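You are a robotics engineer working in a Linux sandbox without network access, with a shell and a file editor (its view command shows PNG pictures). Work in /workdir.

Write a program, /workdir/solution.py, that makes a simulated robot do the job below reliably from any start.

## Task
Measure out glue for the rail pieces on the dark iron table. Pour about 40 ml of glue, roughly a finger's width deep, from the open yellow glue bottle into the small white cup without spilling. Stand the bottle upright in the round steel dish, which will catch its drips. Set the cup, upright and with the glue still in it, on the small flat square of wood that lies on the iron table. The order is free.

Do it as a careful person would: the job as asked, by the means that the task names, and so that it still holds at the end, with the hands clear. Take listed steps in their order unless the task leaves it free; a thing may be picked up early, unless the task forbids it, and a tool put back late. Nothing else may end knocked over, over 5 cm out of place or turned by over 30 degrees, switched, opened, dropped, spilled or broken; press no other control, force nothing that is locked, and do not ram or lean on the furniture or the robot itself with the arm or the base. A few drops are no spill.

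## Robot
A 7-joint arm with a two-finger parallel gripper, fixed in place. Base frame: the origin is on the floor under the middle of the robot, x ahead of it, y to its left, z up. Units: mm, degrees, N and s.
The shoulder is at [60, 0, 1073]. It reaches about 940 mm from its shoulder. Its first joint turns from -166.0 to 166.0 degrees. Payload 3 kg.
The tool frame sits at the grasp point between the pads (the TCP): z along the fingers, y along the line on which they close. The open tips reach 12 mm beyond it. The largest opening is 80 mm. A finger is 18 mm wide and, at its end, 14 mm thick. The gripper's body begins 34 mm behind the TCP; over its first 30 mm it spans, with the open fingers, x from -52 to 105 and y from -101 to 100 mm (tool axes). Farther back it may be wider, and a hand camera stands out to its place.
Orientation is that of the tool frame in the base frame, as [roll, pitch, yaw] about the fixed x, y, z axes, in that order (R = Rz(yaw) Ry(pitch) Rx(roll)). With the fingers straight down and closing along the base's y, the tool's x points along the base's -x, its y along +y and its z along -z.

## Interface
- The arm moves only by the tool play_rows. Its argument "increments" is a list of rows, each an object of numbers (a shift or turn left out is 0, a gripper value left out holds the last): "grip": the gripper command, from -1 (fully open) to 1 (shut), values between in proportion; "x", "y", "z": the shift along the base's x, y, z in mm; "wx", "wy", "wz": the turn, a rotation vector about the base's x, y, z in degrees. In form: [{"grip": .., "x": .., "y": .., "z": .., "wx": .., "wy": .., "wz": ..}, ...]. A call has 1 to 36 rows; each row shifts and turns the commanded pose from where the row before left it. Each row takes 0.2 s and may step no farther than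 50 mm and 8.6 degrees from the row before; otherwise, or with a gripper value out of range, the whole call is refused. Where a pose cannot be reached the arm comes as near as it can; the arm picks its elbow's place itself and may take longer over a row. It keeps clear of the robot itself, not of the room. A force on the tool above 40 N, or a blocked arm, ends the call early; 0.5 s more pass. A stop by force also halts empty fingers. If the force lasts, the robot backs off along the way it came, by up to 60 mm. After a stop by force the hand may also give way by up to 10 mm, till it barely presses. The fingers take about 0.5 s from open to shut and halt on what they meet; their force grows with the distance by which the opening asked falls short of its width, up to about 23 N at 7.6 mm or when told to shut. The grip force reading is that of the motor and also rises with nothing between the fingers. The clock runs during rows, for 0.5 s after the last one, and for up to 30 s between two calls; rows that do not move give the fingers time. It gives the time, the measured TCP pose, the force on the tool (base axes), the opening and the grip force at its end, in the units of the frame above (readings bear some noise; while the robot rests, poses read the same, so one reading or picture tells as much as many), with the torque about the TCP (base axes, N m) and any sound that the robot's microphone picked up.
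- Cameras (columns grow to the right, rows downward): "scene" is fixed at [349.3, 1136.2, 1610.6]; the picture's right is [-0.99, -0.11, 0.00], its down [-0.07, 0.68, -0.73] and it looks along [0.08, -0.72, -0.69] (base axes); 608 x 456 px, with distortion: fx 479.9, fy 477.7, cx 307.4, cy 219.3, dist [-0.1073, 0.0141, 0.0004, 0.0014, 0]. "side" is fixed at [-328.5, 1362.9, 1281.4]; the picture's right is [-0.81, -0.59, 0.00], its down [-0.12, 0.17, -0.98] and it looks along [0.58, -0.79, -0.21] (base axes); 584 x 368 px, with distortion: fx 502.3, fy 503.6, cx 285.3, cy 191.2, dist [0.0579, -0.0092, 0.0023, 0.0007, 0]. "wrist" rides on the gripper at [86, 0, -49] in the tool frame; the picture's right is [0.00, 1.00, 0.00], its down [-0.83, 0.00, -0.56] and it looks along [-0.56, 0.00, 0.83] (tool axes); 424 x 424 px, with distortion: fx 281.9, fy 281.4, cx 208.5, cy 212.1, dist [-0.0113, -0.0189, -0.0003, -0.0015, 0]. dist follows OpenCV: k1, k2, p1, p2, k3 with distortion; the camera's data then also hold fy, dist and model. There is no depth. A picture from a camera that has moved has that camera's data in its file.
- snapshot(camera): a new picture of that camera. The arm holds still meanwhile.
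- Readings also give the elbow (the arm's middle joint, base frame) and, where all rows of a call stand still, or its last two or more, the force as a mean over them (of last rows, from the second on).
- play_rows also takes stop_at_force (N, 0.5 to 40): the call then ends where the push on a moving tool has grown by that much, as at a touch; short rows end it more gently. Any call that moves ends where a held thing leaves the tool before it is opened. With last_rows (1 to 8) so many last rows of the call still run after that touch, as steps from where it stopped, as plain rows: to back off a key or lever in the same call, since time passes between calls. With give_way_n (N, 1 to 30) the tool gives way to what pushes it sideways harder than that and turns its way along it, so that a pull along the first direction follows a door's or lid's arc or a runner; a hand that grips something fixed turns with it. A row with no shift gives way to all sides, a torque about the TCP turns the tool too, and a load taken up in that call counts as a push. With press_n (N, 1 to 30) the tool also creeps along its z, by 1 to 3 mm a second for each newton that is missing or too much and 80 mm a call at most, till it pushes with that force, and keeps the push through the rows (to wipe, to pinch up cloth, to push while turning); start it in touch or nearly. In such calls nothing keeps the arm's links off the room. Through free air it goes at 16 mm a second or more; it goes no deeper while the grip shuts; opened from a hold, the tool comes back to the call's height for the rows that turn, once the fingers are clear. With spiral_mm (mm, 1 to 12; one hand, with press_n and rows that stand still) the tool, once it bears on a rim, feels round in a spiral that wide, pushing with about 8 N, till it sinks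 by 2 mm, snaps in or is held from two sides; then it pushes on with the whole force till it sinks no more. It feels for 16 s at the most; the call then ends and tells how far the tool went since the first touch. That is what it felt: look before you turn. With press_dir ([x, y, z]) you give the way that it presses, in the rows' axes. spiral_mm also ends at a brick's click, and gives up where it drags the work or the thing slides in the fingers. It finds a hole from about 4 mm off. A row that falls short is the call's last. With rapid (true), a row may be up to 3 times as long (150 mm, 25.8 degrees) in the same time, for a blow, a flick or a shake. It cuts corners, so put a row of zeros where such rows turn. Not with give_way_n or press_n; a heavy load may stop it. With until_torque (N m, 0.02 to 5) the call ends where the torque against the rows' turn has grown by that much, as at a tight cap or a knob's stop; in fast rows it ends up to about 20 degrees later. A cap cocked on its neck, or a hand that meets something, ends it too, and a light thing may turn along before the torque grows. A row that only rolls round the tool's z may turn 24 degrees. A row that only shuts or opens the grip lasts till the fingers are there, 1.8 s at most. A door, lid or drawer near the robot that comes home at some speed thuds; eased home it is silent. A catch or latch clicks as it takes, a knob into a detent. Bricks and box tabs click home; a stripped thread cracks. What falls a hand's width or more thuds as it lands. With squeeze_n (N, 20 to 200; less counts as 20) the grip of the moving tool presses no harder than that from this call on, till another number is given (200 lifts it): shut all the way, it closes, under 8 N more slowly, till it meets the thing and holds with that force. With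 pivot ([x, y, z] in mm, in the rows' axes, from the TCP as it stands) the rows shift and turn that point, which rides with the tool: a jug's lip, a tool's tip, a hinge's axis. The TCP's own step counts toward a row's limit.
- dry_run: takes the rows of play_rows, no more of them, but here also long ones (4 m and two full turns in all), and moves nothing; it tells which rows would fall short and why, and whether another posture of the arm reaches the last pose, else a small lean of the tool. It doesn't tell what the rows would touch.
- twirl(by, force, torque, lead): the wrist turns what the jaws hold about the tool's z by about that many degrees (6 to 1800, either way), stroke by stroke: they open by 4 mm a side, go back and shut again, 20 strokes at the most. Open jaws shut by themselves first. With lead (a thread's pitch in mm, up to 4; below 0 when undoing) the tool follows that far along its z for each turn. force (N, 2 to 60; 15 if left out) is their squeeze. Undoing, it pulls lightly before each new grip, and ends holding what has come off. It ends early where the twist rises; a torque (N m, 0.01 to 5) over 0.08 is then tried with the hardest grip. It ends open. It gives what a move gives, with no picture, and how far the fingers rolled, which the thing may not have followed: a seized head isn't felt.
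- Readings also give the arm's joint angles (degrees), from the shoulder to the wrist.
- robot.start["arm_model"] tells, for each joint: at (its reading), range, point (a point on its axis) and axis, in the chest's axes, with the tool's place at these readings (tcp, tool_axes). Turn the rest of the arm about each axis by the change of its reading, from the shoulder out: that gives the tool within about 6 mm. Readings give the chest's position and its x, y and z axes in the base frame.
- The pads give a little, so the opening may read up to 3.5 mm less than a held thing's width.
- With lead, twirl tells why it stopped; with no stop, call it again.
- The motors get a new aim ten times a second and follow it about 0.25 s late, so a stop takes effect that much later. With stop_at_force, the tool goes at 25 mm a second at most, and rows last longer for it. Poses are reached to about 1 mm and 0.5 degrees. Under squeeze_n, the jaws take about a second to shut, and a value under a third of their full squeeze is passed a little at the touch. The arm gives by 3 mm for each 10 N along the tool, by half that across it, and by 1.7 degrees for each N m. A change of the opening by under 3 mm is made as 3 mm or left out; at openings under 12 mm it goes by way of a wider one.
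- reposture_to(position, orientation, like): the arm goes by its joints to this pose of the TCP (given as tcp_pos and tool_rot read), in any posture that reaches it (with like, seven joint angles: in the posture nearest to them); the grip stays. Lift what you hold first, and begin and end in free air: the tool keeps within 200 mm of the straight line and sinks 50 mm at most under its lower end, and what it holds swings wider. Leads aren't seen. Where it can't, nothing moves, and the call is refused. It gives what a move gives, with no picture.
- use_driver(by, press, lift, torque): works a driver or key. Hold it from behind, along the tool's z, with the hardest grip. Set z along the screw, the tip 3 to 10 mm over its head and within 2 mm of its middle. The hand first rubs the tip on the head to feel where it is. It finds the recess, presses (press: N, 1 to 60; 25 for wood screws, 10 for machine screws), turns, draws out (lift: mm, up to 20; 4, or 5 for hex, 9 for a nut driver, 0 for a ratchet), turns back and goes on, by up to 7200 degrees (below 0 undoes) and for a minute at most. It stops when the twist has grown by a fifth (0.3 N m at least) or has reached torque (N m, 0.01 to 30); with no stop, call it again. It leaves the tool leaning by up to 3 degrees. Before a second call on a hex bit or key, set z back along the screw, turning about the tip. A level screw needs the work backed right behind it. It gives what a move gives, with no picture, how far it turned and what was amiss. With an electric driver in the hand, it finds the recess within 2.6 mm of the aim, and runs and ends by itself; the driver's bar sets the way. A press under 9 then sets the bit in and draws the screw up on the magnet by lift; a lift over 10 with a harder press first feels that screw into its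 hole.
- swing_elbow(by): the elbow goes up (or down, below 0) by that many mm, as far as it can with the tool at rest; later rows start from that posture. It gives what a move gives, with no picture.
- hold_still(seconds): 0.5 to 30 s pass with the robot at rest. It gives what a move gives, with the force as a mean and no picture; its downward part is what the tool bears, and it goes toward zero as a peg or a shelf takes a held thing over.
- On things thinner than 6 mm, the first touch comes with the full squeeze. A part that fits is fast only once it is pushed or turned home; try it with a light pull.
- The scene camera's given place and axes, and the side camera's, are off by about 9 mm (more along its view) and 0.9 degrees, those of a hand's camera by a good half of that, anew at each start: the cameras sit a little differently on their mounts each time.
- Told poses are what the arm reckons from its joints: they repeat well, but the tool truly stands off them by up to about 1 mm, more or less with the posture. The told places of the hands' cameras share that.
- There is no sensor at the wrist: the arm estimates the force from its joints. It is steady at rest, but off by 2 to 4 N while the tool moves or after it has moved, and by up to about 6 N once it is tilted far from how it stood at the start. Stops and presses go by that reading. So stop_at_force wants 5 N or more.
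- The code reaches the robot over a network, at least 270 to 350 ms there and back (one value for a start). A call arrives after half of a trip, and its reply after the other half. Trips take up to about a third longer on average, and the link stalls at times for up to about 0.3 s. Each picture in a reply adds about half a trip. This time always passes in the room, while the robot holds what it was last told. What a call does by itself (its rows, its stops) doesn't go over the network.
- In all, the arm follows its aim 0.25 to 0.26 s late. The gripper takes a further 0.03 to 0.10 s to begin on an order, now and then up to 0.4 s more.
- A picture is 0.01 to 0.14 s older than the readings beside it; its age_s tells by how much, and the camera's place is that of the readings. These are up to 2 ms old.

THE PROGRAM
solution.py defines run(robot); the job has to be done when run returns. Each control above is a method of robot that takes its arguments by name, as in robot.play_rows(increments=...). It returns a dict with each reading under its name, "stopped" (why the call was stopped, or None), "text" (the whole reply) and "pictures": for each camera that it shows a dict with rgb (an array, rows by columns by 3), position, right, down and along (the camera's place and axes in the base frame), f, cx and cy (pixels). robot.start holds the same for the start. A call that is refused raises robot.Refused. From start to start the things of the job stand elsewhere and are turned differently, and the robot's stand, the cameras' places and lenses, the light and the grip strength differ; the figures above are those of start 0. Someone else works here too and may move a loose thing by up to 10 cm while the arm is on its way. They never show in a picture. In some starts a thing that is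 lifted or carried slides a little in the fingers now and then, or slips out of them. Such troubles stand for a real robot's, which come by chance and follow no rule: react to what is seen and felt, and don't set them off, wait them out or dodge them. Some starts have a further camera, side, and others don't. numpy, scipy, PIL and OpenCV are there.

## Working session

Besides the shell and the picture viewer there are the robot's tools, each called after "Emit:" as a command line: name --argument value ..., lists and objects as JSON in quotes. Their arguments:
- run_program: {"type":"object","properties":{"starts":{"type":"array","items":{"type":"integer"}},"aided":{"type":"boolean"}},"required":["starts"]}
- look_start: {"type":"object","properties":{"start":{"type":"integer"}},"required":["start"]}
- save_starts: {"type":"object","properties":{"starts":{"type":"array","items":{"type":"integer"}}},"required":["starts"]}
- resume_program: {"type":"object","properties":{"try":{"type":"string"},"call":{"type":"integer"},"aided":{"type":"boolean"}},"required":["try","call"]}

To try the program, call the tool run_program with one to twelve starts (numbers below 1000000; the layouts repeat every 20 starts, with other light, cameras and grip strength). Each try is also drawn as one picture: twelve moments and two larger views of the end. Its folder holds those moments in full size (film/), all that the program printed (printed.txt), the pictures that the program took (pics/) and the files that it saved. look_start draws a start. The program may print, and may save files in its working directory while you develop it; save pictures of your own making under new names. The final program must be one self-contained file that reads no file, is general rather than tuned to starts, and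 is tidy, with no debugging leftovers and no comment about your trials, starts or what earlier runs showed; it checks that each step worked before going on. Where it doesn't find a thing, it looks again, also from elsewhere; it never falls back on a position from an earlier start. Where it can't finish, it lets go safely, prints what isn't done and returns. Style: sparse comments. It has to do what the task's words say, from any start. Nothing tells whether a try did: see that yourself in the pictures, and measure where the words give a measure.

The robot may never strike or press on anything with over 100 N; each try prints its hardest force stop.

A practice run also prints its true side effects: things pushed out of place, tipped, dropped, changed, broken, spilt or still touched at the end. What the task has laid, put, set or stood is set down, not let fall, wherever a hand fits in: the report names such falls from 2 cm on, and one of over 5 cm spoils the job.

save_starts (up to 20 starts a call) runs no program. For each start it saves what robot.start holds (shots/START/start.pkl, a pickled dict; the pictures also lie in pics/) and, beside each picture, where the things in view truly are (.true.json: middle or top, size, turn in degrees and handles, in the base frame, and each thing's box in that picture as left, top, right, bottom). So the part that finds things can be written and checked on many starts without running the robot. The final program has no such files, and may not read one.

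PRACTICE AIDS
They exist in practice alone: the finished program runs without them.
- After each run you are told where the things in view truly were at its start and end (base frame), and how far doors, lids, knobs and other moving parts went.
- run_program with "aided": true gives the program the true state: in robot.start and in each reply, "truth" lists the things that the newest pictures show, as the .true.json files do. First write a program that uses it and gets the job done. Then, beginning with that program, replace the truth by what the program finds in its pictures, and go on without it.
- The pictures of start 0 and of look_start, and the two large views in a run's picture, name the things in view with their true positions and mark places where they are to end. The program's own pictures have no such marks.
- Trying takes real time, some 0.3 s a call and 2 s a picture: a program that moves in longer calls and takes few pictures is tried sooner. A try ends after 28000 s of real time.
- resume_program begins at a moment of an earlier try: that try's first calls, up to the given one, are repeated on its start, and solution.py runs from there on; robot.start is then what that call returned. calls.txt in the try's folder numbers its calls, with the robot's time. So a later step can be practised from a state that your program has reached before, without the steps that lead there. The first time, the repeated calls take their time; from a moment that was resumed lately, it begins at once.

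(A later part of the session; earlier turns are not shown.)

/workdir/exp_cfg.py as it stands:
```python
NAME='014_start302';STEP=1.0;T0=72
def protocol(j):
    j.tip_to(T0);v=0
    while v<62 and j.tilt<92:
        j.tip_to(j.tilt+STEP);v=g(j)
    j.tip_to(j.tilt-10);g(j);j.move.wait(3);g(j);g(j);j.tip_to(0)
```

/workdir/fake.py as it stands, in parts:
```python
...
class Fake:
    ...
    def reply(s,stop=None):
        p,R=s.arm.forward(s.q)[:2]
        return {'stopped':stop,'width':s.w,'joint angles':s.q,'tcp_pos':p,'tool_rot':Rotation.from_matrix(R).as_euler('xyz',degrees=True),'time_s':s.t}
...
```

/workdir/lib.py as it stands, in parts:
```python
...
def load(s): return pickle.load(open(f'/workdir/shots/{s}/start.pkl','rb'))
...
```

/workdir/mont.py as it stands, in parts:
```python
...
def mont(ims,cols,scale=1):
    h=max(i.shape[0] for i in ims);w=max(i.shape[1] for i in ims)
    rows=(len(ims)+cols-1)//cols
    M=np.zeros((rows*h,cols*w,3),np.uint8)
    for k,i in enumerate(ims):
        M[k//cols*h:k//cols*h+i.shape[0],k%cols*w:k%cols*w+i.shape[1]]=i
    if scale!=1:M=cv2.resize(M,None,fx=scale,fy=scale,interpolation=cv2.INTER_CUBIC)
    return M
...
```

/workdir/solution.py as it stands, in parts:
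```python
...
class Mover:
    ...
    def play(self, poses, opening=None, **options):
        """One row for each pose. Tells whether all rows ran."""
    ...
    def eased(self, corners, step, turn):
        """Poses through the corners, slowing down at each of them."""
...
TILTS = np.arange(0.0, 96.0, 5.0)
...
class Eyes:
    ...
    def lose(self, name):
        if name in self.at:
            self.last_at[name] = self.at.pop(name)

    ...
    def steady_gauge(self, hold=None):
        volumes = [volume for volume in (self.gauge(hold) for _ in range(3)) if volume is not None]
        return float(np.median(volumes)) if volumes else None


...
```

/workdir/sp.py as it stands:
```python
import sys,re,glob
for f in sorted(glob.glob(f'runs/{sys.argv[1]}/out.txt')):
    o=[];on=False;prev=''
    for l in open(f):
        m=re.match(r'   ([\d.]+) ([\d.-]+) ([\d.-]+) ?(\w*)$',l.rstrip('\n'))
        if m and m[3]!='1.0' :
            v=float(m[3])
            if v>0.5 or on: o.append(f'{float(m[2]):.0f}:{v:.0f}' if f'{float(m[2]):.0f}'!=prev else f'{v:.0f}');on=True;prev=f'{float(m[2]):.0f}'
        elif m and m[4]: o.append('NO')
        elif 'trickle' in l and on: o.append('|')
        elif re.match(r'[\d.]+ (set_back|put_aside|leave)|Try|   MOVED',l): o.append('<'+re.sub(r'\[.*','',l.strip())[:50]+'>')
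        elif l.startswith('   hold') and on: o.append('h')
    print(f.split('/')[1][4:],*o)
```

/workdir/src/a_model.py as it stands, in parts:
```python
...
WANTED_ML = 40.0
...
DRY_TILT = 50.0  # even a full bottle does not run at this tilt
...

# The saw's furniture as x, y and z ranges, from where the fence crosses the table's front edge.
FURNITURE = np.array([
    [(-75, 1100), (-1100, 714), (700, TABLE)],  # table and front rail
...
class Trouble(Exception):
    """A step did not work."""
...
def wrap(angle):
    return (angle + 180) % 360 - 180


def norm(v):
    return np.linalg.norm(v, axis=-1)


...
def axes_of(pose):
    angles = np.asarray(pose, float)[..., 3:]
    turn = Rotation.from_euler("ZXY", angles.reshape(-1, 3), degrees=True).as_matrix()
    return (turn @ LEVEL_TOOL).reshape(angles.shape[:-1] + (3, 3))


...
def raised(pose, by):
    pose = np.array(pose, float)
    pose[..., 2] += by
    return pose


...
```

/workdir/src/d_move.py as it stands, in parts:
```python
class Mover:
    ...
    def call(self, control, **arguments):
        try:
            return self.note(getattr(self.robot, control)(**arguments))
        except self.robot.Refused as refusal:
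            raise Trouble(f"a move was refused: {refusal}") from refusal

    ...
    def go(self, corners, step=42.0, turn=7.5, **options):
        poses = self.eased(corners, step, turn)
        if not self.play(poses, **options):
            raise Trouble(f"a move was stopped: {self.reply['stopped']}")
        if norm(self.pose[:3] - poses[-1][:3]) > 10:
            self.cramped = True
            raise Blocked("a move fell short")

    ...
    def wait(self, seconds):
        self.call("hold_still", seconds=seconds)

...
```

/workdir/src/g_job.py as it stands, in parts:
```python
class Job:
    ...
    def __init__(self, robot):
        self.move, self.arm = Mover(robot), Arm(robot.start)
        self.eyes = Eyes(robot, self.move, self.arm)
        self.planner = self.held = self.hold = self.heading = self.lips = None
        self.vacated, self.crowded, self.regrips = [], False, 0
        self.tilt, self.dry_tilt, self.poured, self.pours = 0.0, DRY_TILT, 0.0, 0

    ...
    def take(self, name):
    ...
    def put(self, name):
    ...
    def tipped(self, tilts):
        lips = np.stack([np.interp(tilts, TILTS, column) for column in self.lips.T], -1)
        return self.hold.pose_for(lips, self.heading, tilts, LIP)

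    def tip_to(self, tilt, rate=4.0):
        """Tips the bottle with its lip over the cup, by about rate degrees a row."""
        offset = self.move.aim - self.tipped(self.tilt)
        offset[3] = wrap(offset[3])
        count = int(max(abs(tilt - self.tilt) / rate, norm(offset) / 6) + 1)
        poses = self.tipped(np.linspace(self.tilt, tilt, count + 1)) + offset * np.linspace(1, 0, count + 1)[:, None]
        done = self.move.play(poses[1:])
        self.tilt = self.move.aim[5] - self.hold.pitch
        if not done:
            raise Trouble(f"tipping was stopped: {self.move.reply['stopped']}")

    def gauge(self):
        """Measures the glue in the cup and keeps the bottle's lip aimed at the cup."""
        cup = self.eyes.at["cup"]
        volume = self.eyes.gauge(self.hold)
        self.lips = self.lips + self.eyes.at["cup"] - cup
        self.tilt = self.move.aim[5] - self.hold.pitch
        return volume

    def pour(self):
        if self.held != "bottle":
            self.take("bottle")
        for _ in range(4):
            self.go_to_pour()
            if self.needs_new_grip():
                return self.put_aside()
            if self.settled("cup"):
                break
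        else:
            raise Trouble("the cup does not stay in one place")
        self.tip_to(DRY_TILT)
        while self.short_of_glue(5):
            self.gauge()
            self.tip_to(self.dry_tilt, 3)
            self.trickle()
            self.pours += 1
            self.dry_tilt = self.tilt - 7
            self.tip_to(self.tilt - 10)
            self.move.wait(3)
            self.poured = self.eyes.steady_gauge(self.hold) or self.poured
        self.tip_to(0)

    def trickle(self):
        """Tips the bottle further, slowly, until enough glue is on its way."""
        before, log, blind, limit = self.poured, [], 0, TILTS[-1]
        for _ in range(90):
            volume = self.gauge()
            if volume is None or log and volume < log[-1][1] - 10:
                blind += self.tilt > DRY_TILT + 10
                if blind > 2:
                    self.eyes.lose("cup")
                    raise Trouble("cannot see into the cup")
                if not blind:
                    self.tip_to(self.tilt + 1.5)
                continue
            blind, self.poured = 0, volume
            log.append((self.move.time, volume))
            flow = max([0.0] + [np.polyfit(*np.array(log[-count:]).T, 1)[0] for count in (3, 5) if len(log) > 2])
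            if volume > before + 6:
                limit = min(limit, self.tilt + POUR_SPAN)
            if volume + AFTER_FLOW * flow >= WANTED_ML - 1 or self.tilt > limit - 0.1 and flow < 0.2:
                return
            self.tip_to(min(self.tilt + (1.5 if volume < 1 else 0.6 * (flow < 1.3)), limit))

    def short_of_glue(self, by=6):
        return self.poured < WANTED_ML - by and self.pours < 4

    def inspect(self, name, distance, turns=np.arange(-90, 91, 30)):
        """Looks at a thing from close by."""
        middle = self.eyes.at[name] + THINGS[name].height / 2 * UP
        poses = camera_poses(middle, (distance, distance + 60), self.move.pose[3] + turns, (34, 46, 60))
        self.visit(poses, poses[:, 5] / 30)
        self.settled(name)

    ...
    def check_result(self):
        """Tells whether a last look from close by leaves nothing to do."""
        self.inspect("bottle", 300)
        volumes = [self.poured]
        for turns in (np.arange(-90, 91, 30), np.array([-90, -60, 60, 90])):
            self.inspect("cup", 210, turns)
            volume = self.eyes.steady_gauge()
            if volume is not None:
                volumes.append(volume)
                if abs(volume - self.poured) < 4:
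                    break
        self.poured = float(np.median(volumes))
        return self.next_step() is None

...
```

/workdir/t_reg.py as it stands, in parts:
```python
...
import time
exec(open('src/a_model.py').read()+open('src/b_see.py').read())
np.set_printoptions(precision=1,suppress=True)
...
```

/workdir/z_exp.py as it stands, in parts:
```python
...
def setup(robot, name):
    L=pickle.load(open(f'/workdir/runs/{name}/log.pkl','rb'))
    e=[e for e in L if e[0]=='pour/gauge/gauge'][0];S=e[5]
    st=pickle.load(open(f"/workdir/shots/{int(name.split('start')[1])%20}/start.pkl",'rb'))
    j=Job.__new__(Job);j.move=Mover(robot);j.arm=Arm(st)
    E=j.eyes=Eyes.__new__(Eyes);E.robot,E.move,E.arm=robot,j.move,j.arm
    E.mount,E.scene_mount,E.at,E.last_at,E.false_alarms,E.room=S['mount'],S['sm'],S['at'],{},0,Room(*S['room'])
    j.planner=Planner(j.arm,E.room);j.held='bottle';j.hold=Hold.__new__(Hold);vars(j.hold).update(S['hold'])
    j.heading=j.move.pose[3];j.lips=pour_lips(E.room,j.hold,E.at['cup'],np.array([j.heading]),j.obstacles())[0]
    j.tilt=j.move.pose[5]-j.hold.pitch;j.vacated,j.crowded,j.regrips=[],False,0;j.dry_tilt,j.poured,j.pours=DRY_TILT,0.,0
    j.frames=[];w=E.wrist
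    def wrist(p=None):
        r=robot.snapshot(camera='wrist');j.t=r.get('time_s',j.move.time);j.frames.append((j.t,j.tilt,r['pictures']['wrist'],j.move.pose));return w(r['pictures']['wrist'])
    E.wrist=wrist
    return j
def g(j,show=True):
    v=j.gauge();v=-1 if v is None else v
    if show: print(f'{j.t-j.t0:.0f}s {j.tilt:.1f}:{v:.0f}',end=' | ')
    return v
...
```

Emit:
resume_program --try "014_start301" --call 66

```text
start 301: the program ran to its end; ended at 146 s after 37 calls; force stops 0; side effects: glue bottle is still touched; picture: runs/018_start301/film.png
truly, at the start (base frame, mm): glue bottle middle [764.0, -306.0, 944.0], turned -128.0 degrees; glue cup middle [660.0, -215.0, 886.0], turned 134.0 degrees; steel parts dish middle [701.0, 30.0, 881.0], turned 70.0 degrees; rail offcut middle [500.0, -29.0, 870.0], turned -88.0 degrees; fence lock lever middle [285.0, 6.0, 777.0], turned to -0.0 degrees (shut 0.0, open 75.0)
truly, at the end (base frame, mm): glue bottle middle [563.0, -96.0, 1038.0], turned 12.0 degrees; glue cup middle [501.0, -28.0, 906.0], turned 137.0 degrees; steel parts dish middle [701.0, 30.0, 881.0], turned 70.0 degrees; rail offcut middle [500.0, -29.0, 870.0], turned -88.0 degrees; fence middle [640.0, -348.0, 891.0], slid to 0.0 (shut -920.0, open 570.0); oil jar lid middle [849.0, -120.0, 865.0], turned 45.0 degrees; jar of finishing oil middle [923.0, -181.0, 903.0], turned 45.0 degrees; fence lock lever middle [285.0, 6.0, 777.0], turned to -0.0 degrees (shut 0.0, open 75.0); wax sponge middle [905.0, 56.0, 876.0]; oil brush middle [951.0, -103.0, 868.0], turned 133.0 degrees; upper right bar clamp tail stop middle [917.0, -331.0, 986.0], slid to 0.0 (shut -337.0, open 180.0); upper right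 bar clamp pull pin middle [910.0, -325.0, 934.0], slid to -0.0 (shut 0.0, open 7.0)
truly, parts that move: fence lock lever turns from 0 (shut) to 75 (open) degrees: -0 at the start, -0 to -0 on the way, -0 at the end; upper right bar clamp tail stop slides from -337 (shut) to 180 (open) mm: 0 at the start, 0 to 0 on the way, 0 at the end; fence slides from -920 (shut) to 570 (open) mm: 0 at the start, 0 to 0 on the way, 0 at the end; upper right bar clamp pull pin slides from 0 (shut) to 7 (open) mm: -0 at the start, -0 to -0 on the way, -0 at the end; middle bar clamp pull pin slides from 0 (shut) to 7 (open) mm: -0 at the start, -0 to -0 on the way, -0 at the end; middle bar clamp tail stop slides from -337 (shut) to 180 (open) mm: 0 at the start, 0 to 0 on the way, 0 at the end
4s 78.8:0 | 5s 79.6:0 | 7s 80.4:2 | 9s 81.2:7 | 11s 82.0:9 | 12s 82.8:15 | 14s 83.6:19 | 16s 84.4:19 | 18s 85.2:28 | 20s 86.0:34 | 22s 86.8:41 | 23s 87.6:49 | 25s 88.4:54 | 27s 89.2:62 | 29s 90.0:70 | 31s 80.0:79 | 36s 80.0:79 | 36s 80.0:80 |
```

```bash
cd /workdir; sed -i "1s/.*/NAME='014_start302';STEP=1.0;T0=72/" exp_cfg.py
```

```text
(no output)
```

Emit:
resume_program --try "014_start302" --call 67

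```text
start 302: the program ran to its end; ended at 159 s after 43 calls; force stops 0; side effects: glue bottle is still touched; picture: runs/019_start302/film.png
truly, at the start (base frame, mm): glue bottle middle [848.0, 370.0, 944.0], turned -179.0 degrees; glue cup middle [635.0, 406.0, 886.0], turned -64.0 degrees; steel parts dish middle [542.0, 595.0, 881.0], turned 87.0 degrees; rail offcut middle [443.0, 421.0, 870.0], turned -101.0 degrees; red nozzle cover middle [670.0, 173.0, 907.0], turned 90.0 degrees; nozzle cap middle [670.0, 173.0, 886.0], turned 90.0 degrees; fence middle [699.0, 256.0, 891.0], slid to 0.0 (shut -920.0, open 570.0)
truly, at the end (base frame, mm): glue bottle middle [523.0, 387.0, 1039.0], turned -83.0 degrees; glue cup middle [440.0, 423.0, 906.0], turned -65.0 degrees; steel parts dish middle [542.0, 595.0, 881.0], turned 87.0 degrees; rail offcut middle [443.0, 421.0, 870.0], turned -101.0 degrees; fence middle [699.0, 256.0, 891.0], slid to 0.0 (shut -920.0, open 570.0); oil jar lid middle [685.0, 565.0, 865.0], turned 90.0 degrees; jar of finishing oil middle [780.0, 575.0, 903.0], turned 90.0 degrees; upper right bar clamp tail stop middle [882.0, 464.0, 986.0], slid to 0.0 (shut -337.0, open 180.0); upper right bar clamp pull pin middle [873.0, 464.0, 934.0], slid to -0.0 (shut 0.0, open 7.0); oil brush middle [745.0, 650.0, 868.0], turned 178.0 degrees; wax sponge middle [600.0, 730.0, 876.0]
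truly, parts that move: fence slides from -920 (shut) to 570 (open) mm: 0 at the start, 0 to 0 on the way, 0 at the end; upper right bar clamp tail stop slides from -337 (shut) to 180 (open) mm: 0 at the start, 0 to 0 on the way, 0 at the end; upper right bar clamp pull pin slides from 0 (shut) to 7 (open) mm: -0 at the start, -0 to -0 on the way, -0 at the end; middle bar clamp pull pin slides from 0 (shut) to 7 (open) mm: -0 at the start, -0 to -0 on the way, -0 at the end; fence lock lever turns from 0 (shut) to 75 (open) degrees: -0 at the start, -0 to -0 on the way, -0 at the end; middle bar clamp tail stop slides from -337 (shut) to 180 (open) mm: 0 at the start, 0 to 0 on the way, 0 at the end
3s 68.9:0 | 5s 69.9:0 | 7s 70.9:0 | 9s 71.9:0 | 11s 72.9:0 | 13s 73.9:0 | 14s 74.9:0 | 16s 75.9:3 | 18s 76.9:4 | 20s 77.9:12 | 22s 78.9:15 | 24s 79.9:20 | 26s 80.9:23 | 28s 81.9:29 | 30s 82.9:38 | 31s 83.9:46 | 33s 84.9:56 | 35s 85.9:66 | 37s 75.9:77 | 42s 75.9:73 | 42s 75.9:74 |
```

```bash
cd /workdir; cat > exp_cfg.py <<'E'
NAME='014_start301';STEP=0.8;T0=78
def dump(j):
    global cup_grips
    j.put('bottle');j.inspect('cup',210);print('top',[round(j.eyes.gauge() or -1) for _ in range(3)])
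    cg=cup_grips
    def cup_grips(c):
        w,k=cg(c);return w,k+20*(w[:,-1,5]>45)
    j.take('cup');m=j.move
    m.go(raised(m.pose,170));print('lifted',m.pose.round(),m.q)
    p=m.pose.copy();p[5]=5;m.go(p)
    s=-1 if m.q[6]>0 else 1
    ax=axes_of(m.pose)[:,2]
    for sign in (s,):
        r=m.call('play_rows',increments=[dict(zip(('wx','wy','wz'),map(float,sign*ax*7.5))) for _ in range(22)]);print(r['stopped'],m.q)
    m.wait(25);j.eyes.wrist()
def protocol(j):
    j.tip_to(T0);v=0
    while v<31 and j.tilt<92:
        j.tip_to(j.tilt+STEP);v=g(j)
    j.tip_to(j.tilt-10);g(j);j.move.wait(3);g(j);g(j);j.tip_to(0);dump(j)
E
```

```text
(no output)
```

Emit:
resume_program --try "014_start301" --call 66

```text
start 301: the program ran to its end; ended at 214 s after 70 calls; force stops 0; side effects: glue cup tipped; spilled 39 ml or g; glue cup is still touched; something was spilt; picture: runs/020_start301/film.png
truly, at the start (base frame, mm): glue bottle middle [764.0, -306.0, 944.0], turned -128.0 degrees; glue cup middle [660.0, -215.0, 886.0], turned 134.0 degrees; steel parts dish middle [701.0, 30.0, 881.0], turned 70.0 degrees; rail offcut middle [500.0, -29.0, 870.0], turned -88.0 degrees; fence lock lever middle [285.0, 6.0, 777.0], turned to -0.0 degrees (shut 0.0, open 75.0)
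truly, at the end (base frame, mm): glue bottle middle [703.0, 32.0, 958.0], turned -35.0 degrees; glue cup middle [573.0, -14.0, 1104.0], turned 47.0 degrees; steel parts dish middle [701.0, 30.0, 881.0], turned 70.0 degrees; rail offcut middle [500.0, -29.0, 870.0], turned -88.0 degrees; fence middle [640.0, -348.0, 891.0], slid to 0.0 (shut -920.0, open 570.0); oil jar lid middle [849.0, -120.0, 865.0], turned 45.0 degrees; fence lock lever middle [285.0, 6.0, 777.0], turned to -0.0 degrees (shut 0.0, open 75.0); wax sponge middle [905.0, 56.0, 876.0]
truly, parts that move: fence lock lever turns from 0 (shut) to 75 (open) degrees: -0 at the start, -0 to -0 on the way, -0 at the end; fence slides from -920 (shut) to 570 (open) mm: 0 at the start, 0 to 0 on the way, 0 at the end; upper right bar clamp pull pin slides from 0 (shut) to 7 (open) mm: -0 at the start, -0 to -0 on the way, -0 at the end; upper right bar clamp tail stop slides from -337 (shut) to 180 (open) mm: 0 at the start, 0 to 0 on the way, 0 at the end
4s 78.8:0 | 5s 79.6:0 | 7s 80.4:1 | 9s 81.2:4 | 11s 82.0:11 | 12s 82.8:16 | 14s 83.6:19 | 16s 84.4:19 | 18s 85.2:27 | 20s 86.0:34 | 22s 76.0:36 | 26s 76.0:35 | 26s 76.0:36 | top [38, 38, 36]
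lifted [ 536.  -30. 1104.   88.    8.   41.] [ -9.6  -2.  -11.  120.7  42.8  88.8  62.8]
None [ -19.2    8.7  -10.6  122.7   68.4  109.1 -113.3]
```

```bash
cd /workdir; python - <<'E'
from dev import *
F=pickle.load(open('runs/020_start301/frames.pkl','rb'))
cv2.imwrite('v/a.png',mont([f[2]['rgb'][:,:,::-1].copy() for f in (F[9],F[10],F[12],F[-1])],4,1))
E
```

```text
(no output)
```

View /workdir/v/a.png

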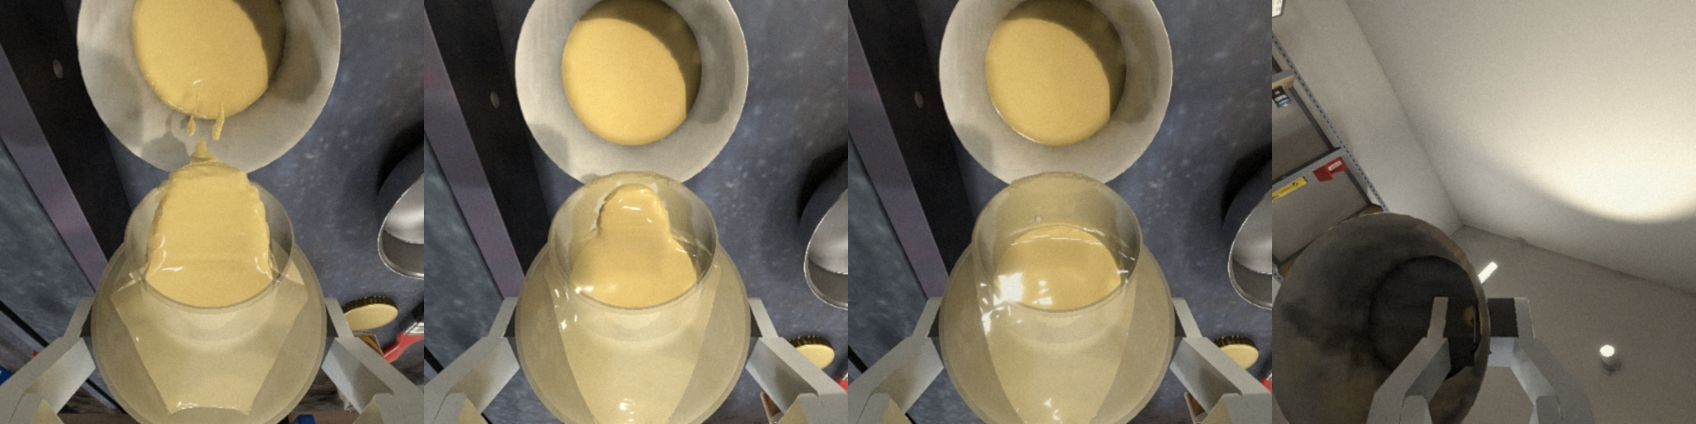

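```bash
cd /workdir; python - <<'E'
import re
p='src/g_job.py';s=open(p).read()
a=s.index('    def tip_to(self');b=s.index('    def gauge(self)')
s=s[:a]+'''    def tip_to(self, tilt, rate=4.0, first=()):
        """Tips the bottle with its lip over the cup, by about rate degrees a row, after rows for the tilts in first."""
        offset = self.move.aim - self.tipped(self.tilt)
        offset[3] = wrap(offset[3])
        tilts = np.r_[self.tilt, first]
        count = int(max(abs(tilt - tilts[-1]) / rate, norm(offset) / 6) + 1)
        tilts = np.r_[tilts[:-1], np.linspace(tilts[-1], tilt, count + 1)]
        done = self.move.play((self.tipped(tilts) + offset * np.linspace(1, 0, len(tilts))[:, None])[1:])
        self.tilt = self.move.aim[5] - self.hold.pitch
        if not done:
            raise Trouble(f"tipping was stopped: {self.move.reply['stopped']}")

'''+s[b:]
a=s.index('        self.tip_to(DRY_TILT)\n');b=s.index('    def inspect(')
s=s[:a]+'''        self.tip_to(DRY_TILT)
        while self.short_of_glue():
            self.gauge()
            if np.isfinite(self.wet_tilt):
                self.tip_to(self.wet_tilt - 2, 3)
            self.trickle()
            self.pours += 1
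            self.move.wait(3)
            volume = self.eyes.steady_gauge(self.hold)
            if volume is not None:
                self.poured = float(np.clip(self.poured, volume - 2, volume + LEVEL_LAG))
        self.tip_to(0)

    def trickle(self):
        """Tips the bottle further, step by step, until enough glue is on its way, and then back.

        The level in the cup can lag behind, so a running bottle is also reckoned to add some glue at each step.
        """
        before, blind = self.poured, 0
        while self.tilt < TILTS[-1]:
            volume = self.gauge()
            blind = blind + 1 if volume is None and self.tilt > DRY_TILT + 10 else 0
            if blind > 2:
                self.eyes.lose("cup")
                raise Trouble("cannot see into the cup")
            self.poured = max(self.poured, volume or 0)
            running = self.poured > before + 5 or self.tilt > self.wet_tilt
            step, gain = np.interp(self.tilt, *POUR_STEPS), np.interp(self.poured, *STEP_ML)
            if running:
                self.wet_tilt = self.tilt
                share = max(0, (WANTED_ML - AFTER_FLOW_ML - self.poured) / gain)
                if share < 1:
                    self.poured += share * gain + AFTER_FLOW_ML
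                    rows = np.arange(1, share * STEP_ROWS)
                    return self.tip_to(self.tilt - 10, first=self.tilt + step * rows / STEP_ROWS)
                self.poured += 0.75 * gain
            self.tip_to(self.tilt + step * (not blind))
        self.tip_to(self.tilt - 10)

    def short_of_glue(self):
        return self.poured < WANTED_ML - 6 and self.pours < 3

'''+s[b:]
s=s.replace("self.tilt, self.dry_tilt, self.poured, self.pours = 0.0, DRY_TILT, 0.0, 0","self.tilt, self.wet_tilt, self.poured, self.pours = 0.0, np.inf, 0.0, 0")
s=s.replace("if abs(volume - self.poured) < 4:","if abs(volume - self.poured) < 7:")
open(p,'w').write(s)
p='src/a_model.py';s=open(p).read()
a=s.index('POUR_SPAN');b=s.index("\n# The saw's")
s=s[:a]+'''POUR_STEPS = (55, 70, 85), (2.0, 1.3, 0.8)  # by tilt, the degrees of a step that keep the stream steady
STEP_ML = (0, 40), (3.0, 7.0)  # by the glue poured so far, what such a step adds
STEP_ROWS = 9  # a step with its picture lasts as long as this many rows
AFTER_FLOW_ML = 5.5  # still arrives once the bottle is being tipped back
LEVEL_LAG = 4.0  # ml by which the level in the cup may show too little after a pour
'''+s[b:]
open(p,'w').write(s)
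E
sed -i 's/j.dry_tilt,j.poured,j.pours=DRY_TILT,0.,0/j.wet_tilt,j.poured,j.pours=np.inf,0.,0/' z_exp.py
cat > z_dump.py <<'E'

def dump(j):
    global cup_grips
    cg=cup_grips
    def cup_grips(c):
        w,k=cg(c);return w,k+20*(w[:,-1,5]>45)
    j.take('cup');m=j.move
    m.go(raised(m.pose,60),12);m.go(raised(m.pose,200))
    p=m.pose.copy();p[5]=max(p[5]-40,5);m.play(m.eased(p,42,7.5))
    s=-1 if m.q[6]>0 else 1
    ax=axes_of(m.pose)[:,2]
    r=m.call('play_rows',increments=[dict(zip(('wx','wy','wz'),map(float,s*ax*7.5))) for _ in range(22)])
    m.wait(25);j.eyes.wrist()
_work=Job.work
def work(s):
    _work(s);print('Done',round(s.poured,1));dump(s)
Job.work=work
E
cat src/*.py z_dump.py z_log.py > solution.py; python -c "import solution"; rm -rf runs/*/pics
```

```text
(no output)
```

Emit:
run_program --starts '[300,302,303,304,315,316]' --aided true

```text
start 300: the program ran to its end; ended at 238 s after 155 calls; force stops 0; side effects: glue cup tipped; spilled 42 ml or g; glue cup is still touched; something was spilt; picture: runs/021_start300/film.png
truly, at the start (base frame, mm): glue bottle middle [777.0, 374.0, 944.0], turned 29.0 degrees; glue cup middle [664.0, 372.0, 886.0], turned -178.0 degrees; steel parts dish middle [418.0, 681.0, 881.0], turned -164.0 degrees; rail offcut middle [506.0, 374.0, 870.0], turned 4.0 degrees; red nozzle cover middle [670.0, 173.0, 907.0], turned 90.0 degrees; fence middle [699.0, 256.0, 891.0], slid to 0.0 (shut -920.0, open 570.0); nozzle cap middle [670.0, 173.0, 886.0], turned 90.0 degrees
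truly, at the end (base frame, mm): glue bottle middle [418.0, 682.0, 958.0], turned 76.0 degrees; glue cup middle [547.0, 438.0, 1197.0], turned 96.0 degrees; steel parts dish middle [418.0, 681.0, 881.0], turned -164.0 degrees; rail offcut middle [506.0, 374.0, 870.0], turned 4.0 degrees; fence middle [699.0, 256.0, 891.0], slid to 0.0 (shut -920.0, open 570.0); red nozzle cover middle [670.0, 173.0, 907.0], turned 90.0 degrees; oil jar lid middle [685.0, 565.0, 865.0], turned 90.0 degrees; upper right bar clamp tail stop middle [882.0, 464.0, 986.0], slid to 0.0 (shut -337.0, open 180.0); nozzle cap middle [670.0, 173.0, 886.0], turned 90.0 degrees; jar of finishing oil middle [780.0, 575.0, 903.0], turned 90.0 degrees
truly, parts that move: fence slides from -920 (shut) to 570 (open) mm: 0 at the start, 0 to 0 on the way, 0 at the end; upper right bar clamp tail stop slides from -337 (shut) to 180 (open) mm: 0 at the start, 0 to 0 on the way, 0 at the end; upper right bar clamp pull pin slides from 0 (shut) to 7 (open) mm: -0 at the start, -0 to -0 on the way, -0 at the end; middle bar clamp tail stop slides from -337 (shut) to 180 (open) mm: 0 at the start, 0 to 0 on the way, 0 at the end; fence lock lever turns from 0 (shut) to 75 (open) degrees: -0 at the start, -0 to -0 on the way, -0 at the end
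Done 39.7
Not done: the cup is not on the wood.

start 302: the program ran to its end; ended at 263 s after 174 calls; force stops 0; side effects: glue cup tipped; spilled 41 ml or g; glue cup is still touched; something was spilt; picture: runs/021_start302/film.png
truly, at the start (base frame, mm): glue bottle middle [848.0, 370.0, 944.0], turned -179.0 degrees; glue cup middle [635.0, 406.0, 886.0], turned -64.0 degrees; steel parts dish middle [542.0, 595.0, 881.0], turned 87.0 degrees; rail offcut middle [443.0, 421.0, 870.0], turned -101.0 degrees; red nozzle cover middle [670.0, 173.0, 907.0], turned 90.0 degrees; nozzle cap middle [670.0, 173.0, 886.0], turned 90.0 degrees; fence middle [699.0, 256.0, 891.0], slid to 0.0 (shut -920.0, open 570.0)
truly, at the end (base frame, mm): glue bottle middle [541.0, 597.0, 958.0], turned -132.0 degrees; glue cup middle [504.0, 465.0, 1196.0], turned -49.0 degrees; steel parts dish middle [542.0, 595.0, 881.0], turned 87.0 degrees; rail offcut middle [443.0, 421.0, 870.0], turned -101.0 degrees; oil jar lid middle [685.0, 565.0, 865.0], turned 90.0 degrees; fence middle [699.0, 256.0, 891.0], slid to 0.0 (shut -920.0, open 570.0); jar of finishing oil middle [780.0, 575.0, 903.0], turned 90.0 degrees
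truly, parts that move: fence slides from -920 (shut) to 570 (open) mm: 0 at the start, 0 to 0 on the way, 0 at the end; upper right bar clamp tail stop slides from -337 (shut) to 180 (open) mm: 0 at the start, 0 to 0 on the way, 0 at the end; upper right bar clamp pull pin slides from 0 (shut) to 7 (open) mm: -0 at the start, -0 to -0 on the way, -0 at the end; middle bar clamp pull pin slides from 0 (shut) to 7 (open) mm: -0 at the start, -0 to -0 on the way, -0 at the end; fence lock lever turns from 0 (shut) to 75 (open) degrees: -0 at the start, -0 to -0 on the way, -0 at the end; middle bar clamp tail stop slides from -337 (shut) to 180 (open) mm: 0 at the start, 0 to 0 on the way, 0 at the end; right bar clamp pull pin slides from 0 (shut) to 7 (open) mm: -0 at the start, -0 to -0 on the way, -0 at the end; right bar clamp tail stop slides from -337 (shut) to 180 (open) mm: 0 at the start, 0 to 0 on the way, 0 at the end
Done 38.0
Not done: the cup is not on the wood.

start 303: the program ran to its end; ended at 253 s after 173 calls; force stops 0; side effects: glue cup tipped; spilled 41 ml or g; glue cup is still touched; something was spilt; picture: runs/021_start303/film.png
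truly, at the start (base frame, mm): glue bottle middle [787.0, -329.0, 944.0], turned 84.0 degrees; glue cup middle [700.0, -255.0, 886.0], turned 110.0 degrees; steel parts dish middle [699.0, 95.0, 881.0], turned 123.0 degrees; rail offcut middle [577.0, -112.0, 870.0], turned -144.0 degrees; red nozzle cover middle [561.0, -387.0, 907.0], turned 45.0 degrees; nozzle cap middle [561.0, -387.0, 886.0], turned 45.0 degrees; fence middle [640.0, -348.0, 891.0], slid to 0.0 (shut -920.0, open 570.0)
truly, at the end (base frame, mm): glue bottle middle [697.0, 99.0, 958.0], turned -179.0 degrees; glue cup middle [647.0, -87.0, 1192.0], turned 97.0 degrees; steel parts dish middle [699.0, 95.0, 881.0], turned 123.0 degrees; rail offcut middle [577.0, -112.0, 870.0], turned -144.0 degrees; fence middle [640.0, -348.0, 891.0], slid to 0.0 (shut -920.0, open 570.0); oil jar lid middle [849.0, -120.0, 865.0], turned 45.0 degrees; upper right bar clamp tail stop middle [917.0, -331.0, 986.0], slid to 0.0 (shut -337.0, open 180.0); jar of finishing oil middle [923.0, -180.0, 903.0], turned 45.0 degrees
truly, parts that move: fence slides from -920 (shut) to 570 (open) mm: 0 at the start, 0 to 0 on the way, 0 at the end; upper right bar clamp tail stop slides from -337 (shut) to 180 (open) mm: 0 at the start, 0 to 0 on the way, 0 at the end; upper right bar clamp pull pin slides from 0 (shut) to 7 (open) mm: -0 at the start, -0 to -0 on the way, -0 at the end; middle bar clamp tail stop slides from -337 (shut) to 180 (open) mm: 0 at the start, 0 to 0 on the way, 0 at the end; fence lock lever turns from 0 (shut) to 75 (open) degrees: -0 at the start, -0 to -0 on the way, -0 at the end; right bar clamp pull pin slides from 0 (shut) to 7 (open) mm: -0 at the start, -0 to -0 on the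 way, -0 at the end
Done 41.4
Not done: the cup is not on the wood.

start 304: the program ran to its end; ended at 254 s after 166 calls; force stops 0; side effects: glue cup tipped; spilled 43 ml or g; glue cup is still touched; something was spilt; picture: runs/021_start304/film.png
truly, at the start (base frame, mm): glue bottle middle [788.0, -364.0, 944.0], turned -114.0 degrees; glue cup middle [662.0, -197.0, 886.0], turned -62.0 degrees; steel parts dish middle [721.0, 104.0, 881.0], turned -52.0 degrees; rail offcut middle [542.0, 14.0, 870.0], turned 6.0 degrees; red nozzle cover middle [560.0, -387.0, 907.0], turned 45.0 degrees; nozzle cap middle [560.0, -387.0, 886.0], turned 45.0 degrees; fence middle [640.0, -348.0, 891.0], slid to 0.0 (shut -920.0, open 570.0)
truly, at the end (base frame, mm): glue bottle middle [721.0, 105.0, 958.0], turned -114.0 degrees; glue cup middle [614.0, 35.0, 1192.0], turned -95.0 degrees; steel parts dish middle [721.0, 104.0, 881.0], turned -52.0 degrees; rail offcut middle [542.0, 14.0, 870.0], turned 6.0 degrees
truly, parts that move: fence slides from -920 (shut) to 570 (open) mm: 0 at the start, 0 to 0 on the way, -0 at the end; upper right bar clamp tail stop slides from -337 (shut) to 180 (open) mm: 0 at the start, 0 to 0 on the way, 0 at the end; upper right bar clamp pull pin slides from 0 (shut) to 7 (open) mm: -0 at the start, -0 to -0 on the way, -0 at the end; middle bar clamp pull pin slides from 0 (shut) to 7 (open) mm: -0 at the start, -0 to -0 on the way, -0 at the end; fence lock lever turns from 0 (shut) to 75 (open) degrees: -0 at the start, -0 to -0 on the way, -0 at the end; middle bar clamp tail stop slides from -337 (shut) to 180 (open) mm: 0 at the start, 0 to 0 on the way, 0 at the end
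Done 40.6
Not done: the cup is not on the wood.

start 315: the program ran to its end; ended at 235 s after 154 calls; force stops 0; side effects: glue cup tipped; spilled 40 ml or g; glue cup is still touched; something was spilt; picture: runs/021_start315/film.png
truly, at the start (base frame, mm): glue bottle middle [706.0, -255.0, 944.0], turned -151.0 degrees; glue cup middle [642.0, -125.0, 886.0], turned 144.0 degrees; steel parts dish middle [695.0, 119.0, 881.0], turned 37.0 degrees; rail offcut middle [485.0, -16.0, 870.0], turned -37.0 degrees
truly, at the end (base frame, mm): glue bottle middle [695.0, 112.0, 958.0], turned 160.0 degrees; glue cup middle [560.0, 6.0, 1194.0], turned 58.0 degrees; steel parts dish middle [695.0, 119.0, 881.0], turned 37.0 degrees; rail offcut middle [485.0, -16.0, 870.0], turned -37.0 degrees
truly, parts that move: upper right bar clamp tail stop slides from -337 (shut) to 180 (open) mm: 0 at the start, 0 to 0 on the way, 0 at the end; fence slides from -920 (shut) to 570 (open) mm: 0 at the start, 0 to 0 on the way, 0 at the end; upper right bar clamp pull pin slides from 0 (shut) to 7 (open) mm: -0 at the start, -0 to -0 on the way, -0 at the end; middle bar clamp pull pin slides from 0 (shut) to 7 (open) mm: -0 at the start, -0 to -0 on the way, -0 at the end; fence lock lever turns from 0 (shut) to 75 (open) degrees: -0 at the start, -0 to -0 on the way, -0 at the end; middle bar clamp tail stop slides from -337 (shut) to 180 (open) mm: 0 at the start, 0 to 0 on the way, 0 at the end
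Done 38.4
Not done: the cup is not on the wood.

start 316: the program ran to its end; ended at 262 s after 175 calls; force stops 0; side effects: glue cup tipped; spilled 46 ml or g; glue cup is still touched; something was spilt; picture: runs/021_start316/film.png
truly, at the start (base frame, mm): glue bottle middle [322.0, 783.0, 944.0], turned -111.0 degrees; glue cup middle [212.0, 651.0, 886.0], turned -83.0 degrees; steel parts dish middle [-11.0, 697.0, 881.0], turned 131.0 degrees; rail offcut middle [89.0, 540.0, 870.0], turned 38.0 degrees; red nozzle cover middle [387.0, 561.0, 907.0], turned 135.0 degrees
truly, at the end (base frame, mm): glue bottle middle [-7.0, 697.0, 958.0], turned -88.0 degrees; glue cup middle [55.0, 610.0, 1197.0], turned 116.0 degrees; steel parts dish middle [-11.0, 697.0, 881.0], turned 131.0 degrees; rail offcut middle [89.0, 540.0, 870.0], turned 37.0 degrees; fence middle [348.0, 640.0, 891.0], slid to 0.0 (shut -920.0, open 570.0); oil jar lid middle [120.0, 849.0, 865.0], turned 135.0 degrees
truly, parts that move: upper right bar clamp tail stop slides from -337 (shut) to 180 (open) mm: 0 at the start, 0 to 0 on the way, 0 at the end; upper right bar clamp pull pin slides from 0 (shut) to 7 (open) mm: -0 at the start, -0 to -0 on the way, -0 at the end; fence slides from -920 (shut) to 570 (open) mm: 0 at the start, 0 to 0 on the way, 0 at the end; middle bar clamp pull pin slides from 0 (shut) to 7 (open) mm: -0 at the start, -0 to -0 on the way, -0 at the end; fence lock lever turns from 0 (shut) to 75 (open) degrees: -0 at the start, -0 to -0 on the way, -0 at the end; middle bar clamp tail stop slides from -337 (shut) to 180 (open) mm: 0 at the start, 0 to 0 on the way, 0 at the end; right bar clamp pull pin slides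 from 0 (shut) to 7 (open) mm: -0 at the start, -0 to -0 on the way, -0 at the end
Done 41.9
Not done: the cup is not on the wood.
```

```bash
cd /workdir; python sp.py '021_*'; rm -rf runs/*/pics
```

```text
start300 69:6 70:11 71:13 72:17 74:18 75:22 76:27 66:38 38 38 0:39 39 40
start302 76:1 4 77:11 78:15 79:19 80:22 81:29 71:40 41 41 0:36 38 36
start303 <MOVED glue cup > 79:1 80:5 81:9 82:14 83:18 84:20 25 85:31 75:39 39 38 h 0:43 42 43
start304 78:2 79:9 80:14 81:19 82:25 83:28 73:41 39 40 h 0:41 40 43
start315 66:1 68:3 69:7 71:13 72:16 73:19 74:19 76:24 77:34 67:36 37 38 h 0:37 38 37
start316 <MOVED glue cup > NO 76:1 77:2 78:6 79:12 80:18 81:24 82:24 83:33 73:40 40 39 0:44 44 44
```

```bash
cd /workdir; sed -i 's/^AFTER_FLOW_ML = 5.5/AFTER_FLOW_ML = 6.5/' src/a_model.py; sed -n 95,210p src/b_see.py; cat src/*.py > solution.py; python - <<'E'
import ast,re,collections
s=open('/workdir/solution.py').read()
t=ast.parse(s)
names=collections.Counter(re.findall(r'[A-Za-z_]\w*',s))
defs=set()
for n in ast.walk(t):
    if isinstance(n,(ast.FunctionDef,ast.ClassDef)): defs.add(n.name)
    if isinstance(n,ast.Name) and isinstance(n.ctx,ast.Store): defs.add(n.id)
    if isinstance(n,ast.Attribute) and isinstance(n.ctx,ast.Store): defs.add(n.attr)
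    if isinstance(n,ast.arg): defs.add(n.arg)
    if isinstance(n,ast.alias): defs.add(n.name)
print([d for d in defs if names[d]<2])
loads={n.attr for n in ast.walk(t) if isinstance(n,ast.Attribute) and isinstance(n.ctx,ast.Load)}
print({n.attr for n in ast.walk(t) if isinstance(n,ast.Attribute) and isinstance(n.ctx,ast.Store)}-loads)
for i,l in enumerate(s.split('\n'),1):
    if len(l)>120: print(i,len(l),l.strip()[:60])
E
```

```text
    for part in np.array_split(guesses, len(guesses) // 4000 + 1):
        evidence = np.stack([outline(view, part, max(blur, 2 * view.pixel_at(part[0, :3]))) for view in views], 1)
        count = np.maximum(np.isfinite(evidence).sum((1, 2)), least * evidence.shape[2] * len(views) ** 0.5)
        scores.append(np.nansum(evidence, (1, 2)) / count)
    return np.concatenate(scores)


def climb(outline, views, guess, steps, blurs, least=0.5):
    """Moves a guess to where it rates best, in steps that shrink with the blur."""
    around = grid(*[np.array([0, -1, 1, -2, 2]) * step if step else [0] for step in steps])
    for blur in blurs:
        for _ in range(6):
            guesses = guess + around * blur / 3
            scores = rate(outline, views, guesses, blur, least)
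            guess = guesses[scores.argmax()]
            if scores.argmax() == 0:
                break
    return guess, scores.max()


def search(outline, views, guesses, steps, blurs, least=0.5):
    """The best place for an outline among rough guesses, and its rating."""
    scores = rate(outline, views, guesses, blurs[0], least)
    found = []
    for _ in range(5):
        if scores.max() > 0.5 * max([score for _, score in found], default=-2):
            best = guesses[scores.argmax()]
            found.append(climb(outline, views, best, steps, blurs, least))
            scores[norm(guesses[:, :2] - best[:2]) < 4 * blurs[0]] = -2
    return max(found, key=lambda item: item[1])


def line(a, b, count):
    return np.linspace(a, b, count, dtype=float)


def rough_furniture(view, guesses, blur):
    """The blue clamp bars, the panel's edge and the white scale, as seen from afar."""
    x, y = np.eye(3)[:2]
    bars = np.concatenate([line((375, box[1].mean(), box[2].mean()), (min(box[0, 1], 900) - 35, box[1].mean(),
                                box[2].mean()), 10 if box[0, 1] > 900 else 5) for box in FURNITURE[4::2]])
    panel, scale = line((575, -500, 947), (575, 550, 947), 14), line((-50, 160, 856), (-50, 660, 856), 8)
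    pairs = [("blue", bars, bars + 70 * y, 0.3), ("blue", bars, bars - 70 * y, 0.3),
             ("warm", panel + 1.5 * blur * x, panel - (25 + 1.5 * blur) * x, 0.2),
             ("white", scale, scale + 28 * x, 0.8), ("white", scale, scale - 28 * x, 0.8)]
    return np.concatenate([view.step(name, placed(a, guesses), placed(b, guesses), full)
                           for name, a, b, full in pairs], -1)


def furniture_outline(view, guesses, blur):
    x, y = np.eye(3)[:2] * blur
    panel, front = line((575, -300, 947), (575, 550, 947), 30), line((0, 150, TABLE), (0, 690, TABLE), 20)
    bar, fence = line((360, 208, 1009), (520, 208, 1009), 12), line((20, 59, 922), (550, 59, 922), 20)
    side = np.sign((view.position - placed(bar[:1], guesses)[0, 0]) @ unit(guesses[0, 3] + 90))
    bar = bar - (0, 7 * side, 0)
    pairs = [("red", panel + x, panel - x, 0.6), ("bright", front + x, front - x, 0.6),
             ("blue", bar + side * y, bar - side * y, 0.3), ("red", fence - y, fence + y, 0.4)]
    return np.concatenate([view.step(name, placed(a, guesses), placed(b, guesses), full)
                           for name, a, b, full in pairs], -1)


def find_room(views):
    span = np.arange(-500, 501, 25)
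    guess, score = search(rough_furniture, views, grid(span, span, [0], np.arange(-180, 180, 4)), (1, 1, 0, 0.15),
                          (20, 10, 5), least=1)
    return Room(guess[:2], guess[3]), score


def refine_room(room, views):
    guess, score = climb(furniture_outline, views, np.r_[room.origin, room.yaw], (1, 1, 0, 0.15), (12, 6, 3, 2))
    return Room(guess[:2], guess[3]), score


def calibrate(views):
    """How the wrist camera really sits, from points matched between views and the table's height."""
    sift = cv2.SIFT_create(contrastThreshold=0.012)
    features = [sift.detectAndCompute(cv2.cvtColor(view.rgb, cv2.COLOR_RGB2GRAY),
                                      cv2.erode(view.seen, np.ones((9, 9)))) for view in views]
    index, rays = [], []
    for pair in itertools.combinations([i for i, (keys, _) in enumerate(features) if len(keys) > 20], 2):
        matches = [(a.queryIdx, a.trainIdx) for a, b in cv2.BFMatcher().knnMatch(
            features[pair[0]][1], features[pair[1]][1], k=2) if a.distance < 0.78 * b.distance]
        if len(matches) > 8:
            index += [pair] * len(matches)
            rays.append(np.stack([views[i].rays(np.array([features[i][0][k].pt for k in keys]) - 0.25) @ views[i].axes
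                                  for i, keys in zip(pair, zip(*matches))], 1))
    if len(index) < 60:
        return np.zeros(6)
    index, rays = np.array(index), np.concatenate(rays)
    axes, places = np.array([view.axes for view in views])[index], np.array([view.position for view in views])[index]

    def crossing(mount):
        origins = places + axes @ mount[:3]
        turned = rays @ Rotation.from_rotvec(mount[3:], degrees=True).as_matrix().T
        a, b = np.einsum("nkij,nkj->kni", axes, turned)
        normal, base = np.cross(a, b), origins[:, 1] - origins[:, 0]
        sine = norm(normal) + 1e-6
        depth = (np.cross(base, b) * normal).sum(1) / sine ** 2
        pixels = (base * normal).sum(1) / sine / (np.abs(depth) + 100) * views[0].lens[0, 0]
        return pixels, (origins[:, 0, 2] + depth * a[:, 2] - TABLE) * sine

    def residuals(mount, matched, flat):
        pixels, height = crossing(mount)
        return np.r_[pixels[matched], 0.7 * height[flat], mount / (6, 6, 6, 0.7, 0.7, 0.7)]

    mount = np.zeros(6)
    for off, above in ((10, 6), (3, 3), (1.5, 1.5)):
        pixels, height = crossing(mount)
        matched = np.abs(pixels) < off
        mount = least_squares(residuals, mount, args=(matched, matched & (np.abs(height) < above)),
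                              loss="cauchy", f_scale=0.6).x
    return mount
['brentq', 'time', 'numpy']
{'time'}
477 121 return view.step("white", ring(guesses, CUP_R - 0.6, CUP_H, 
690 121 for side in (-1, 1) for elbow in (-45, 0, 45) for roll, bend
699 121 balls = np.concatenate([carried(hand_balls(opening), *self.a
945 123 places = places[norm(places[:, :2] - self.at[other][:2]) > 0
1256 121 cost, corners, q = planner.routes(move.pose, move.q, overs, 
```

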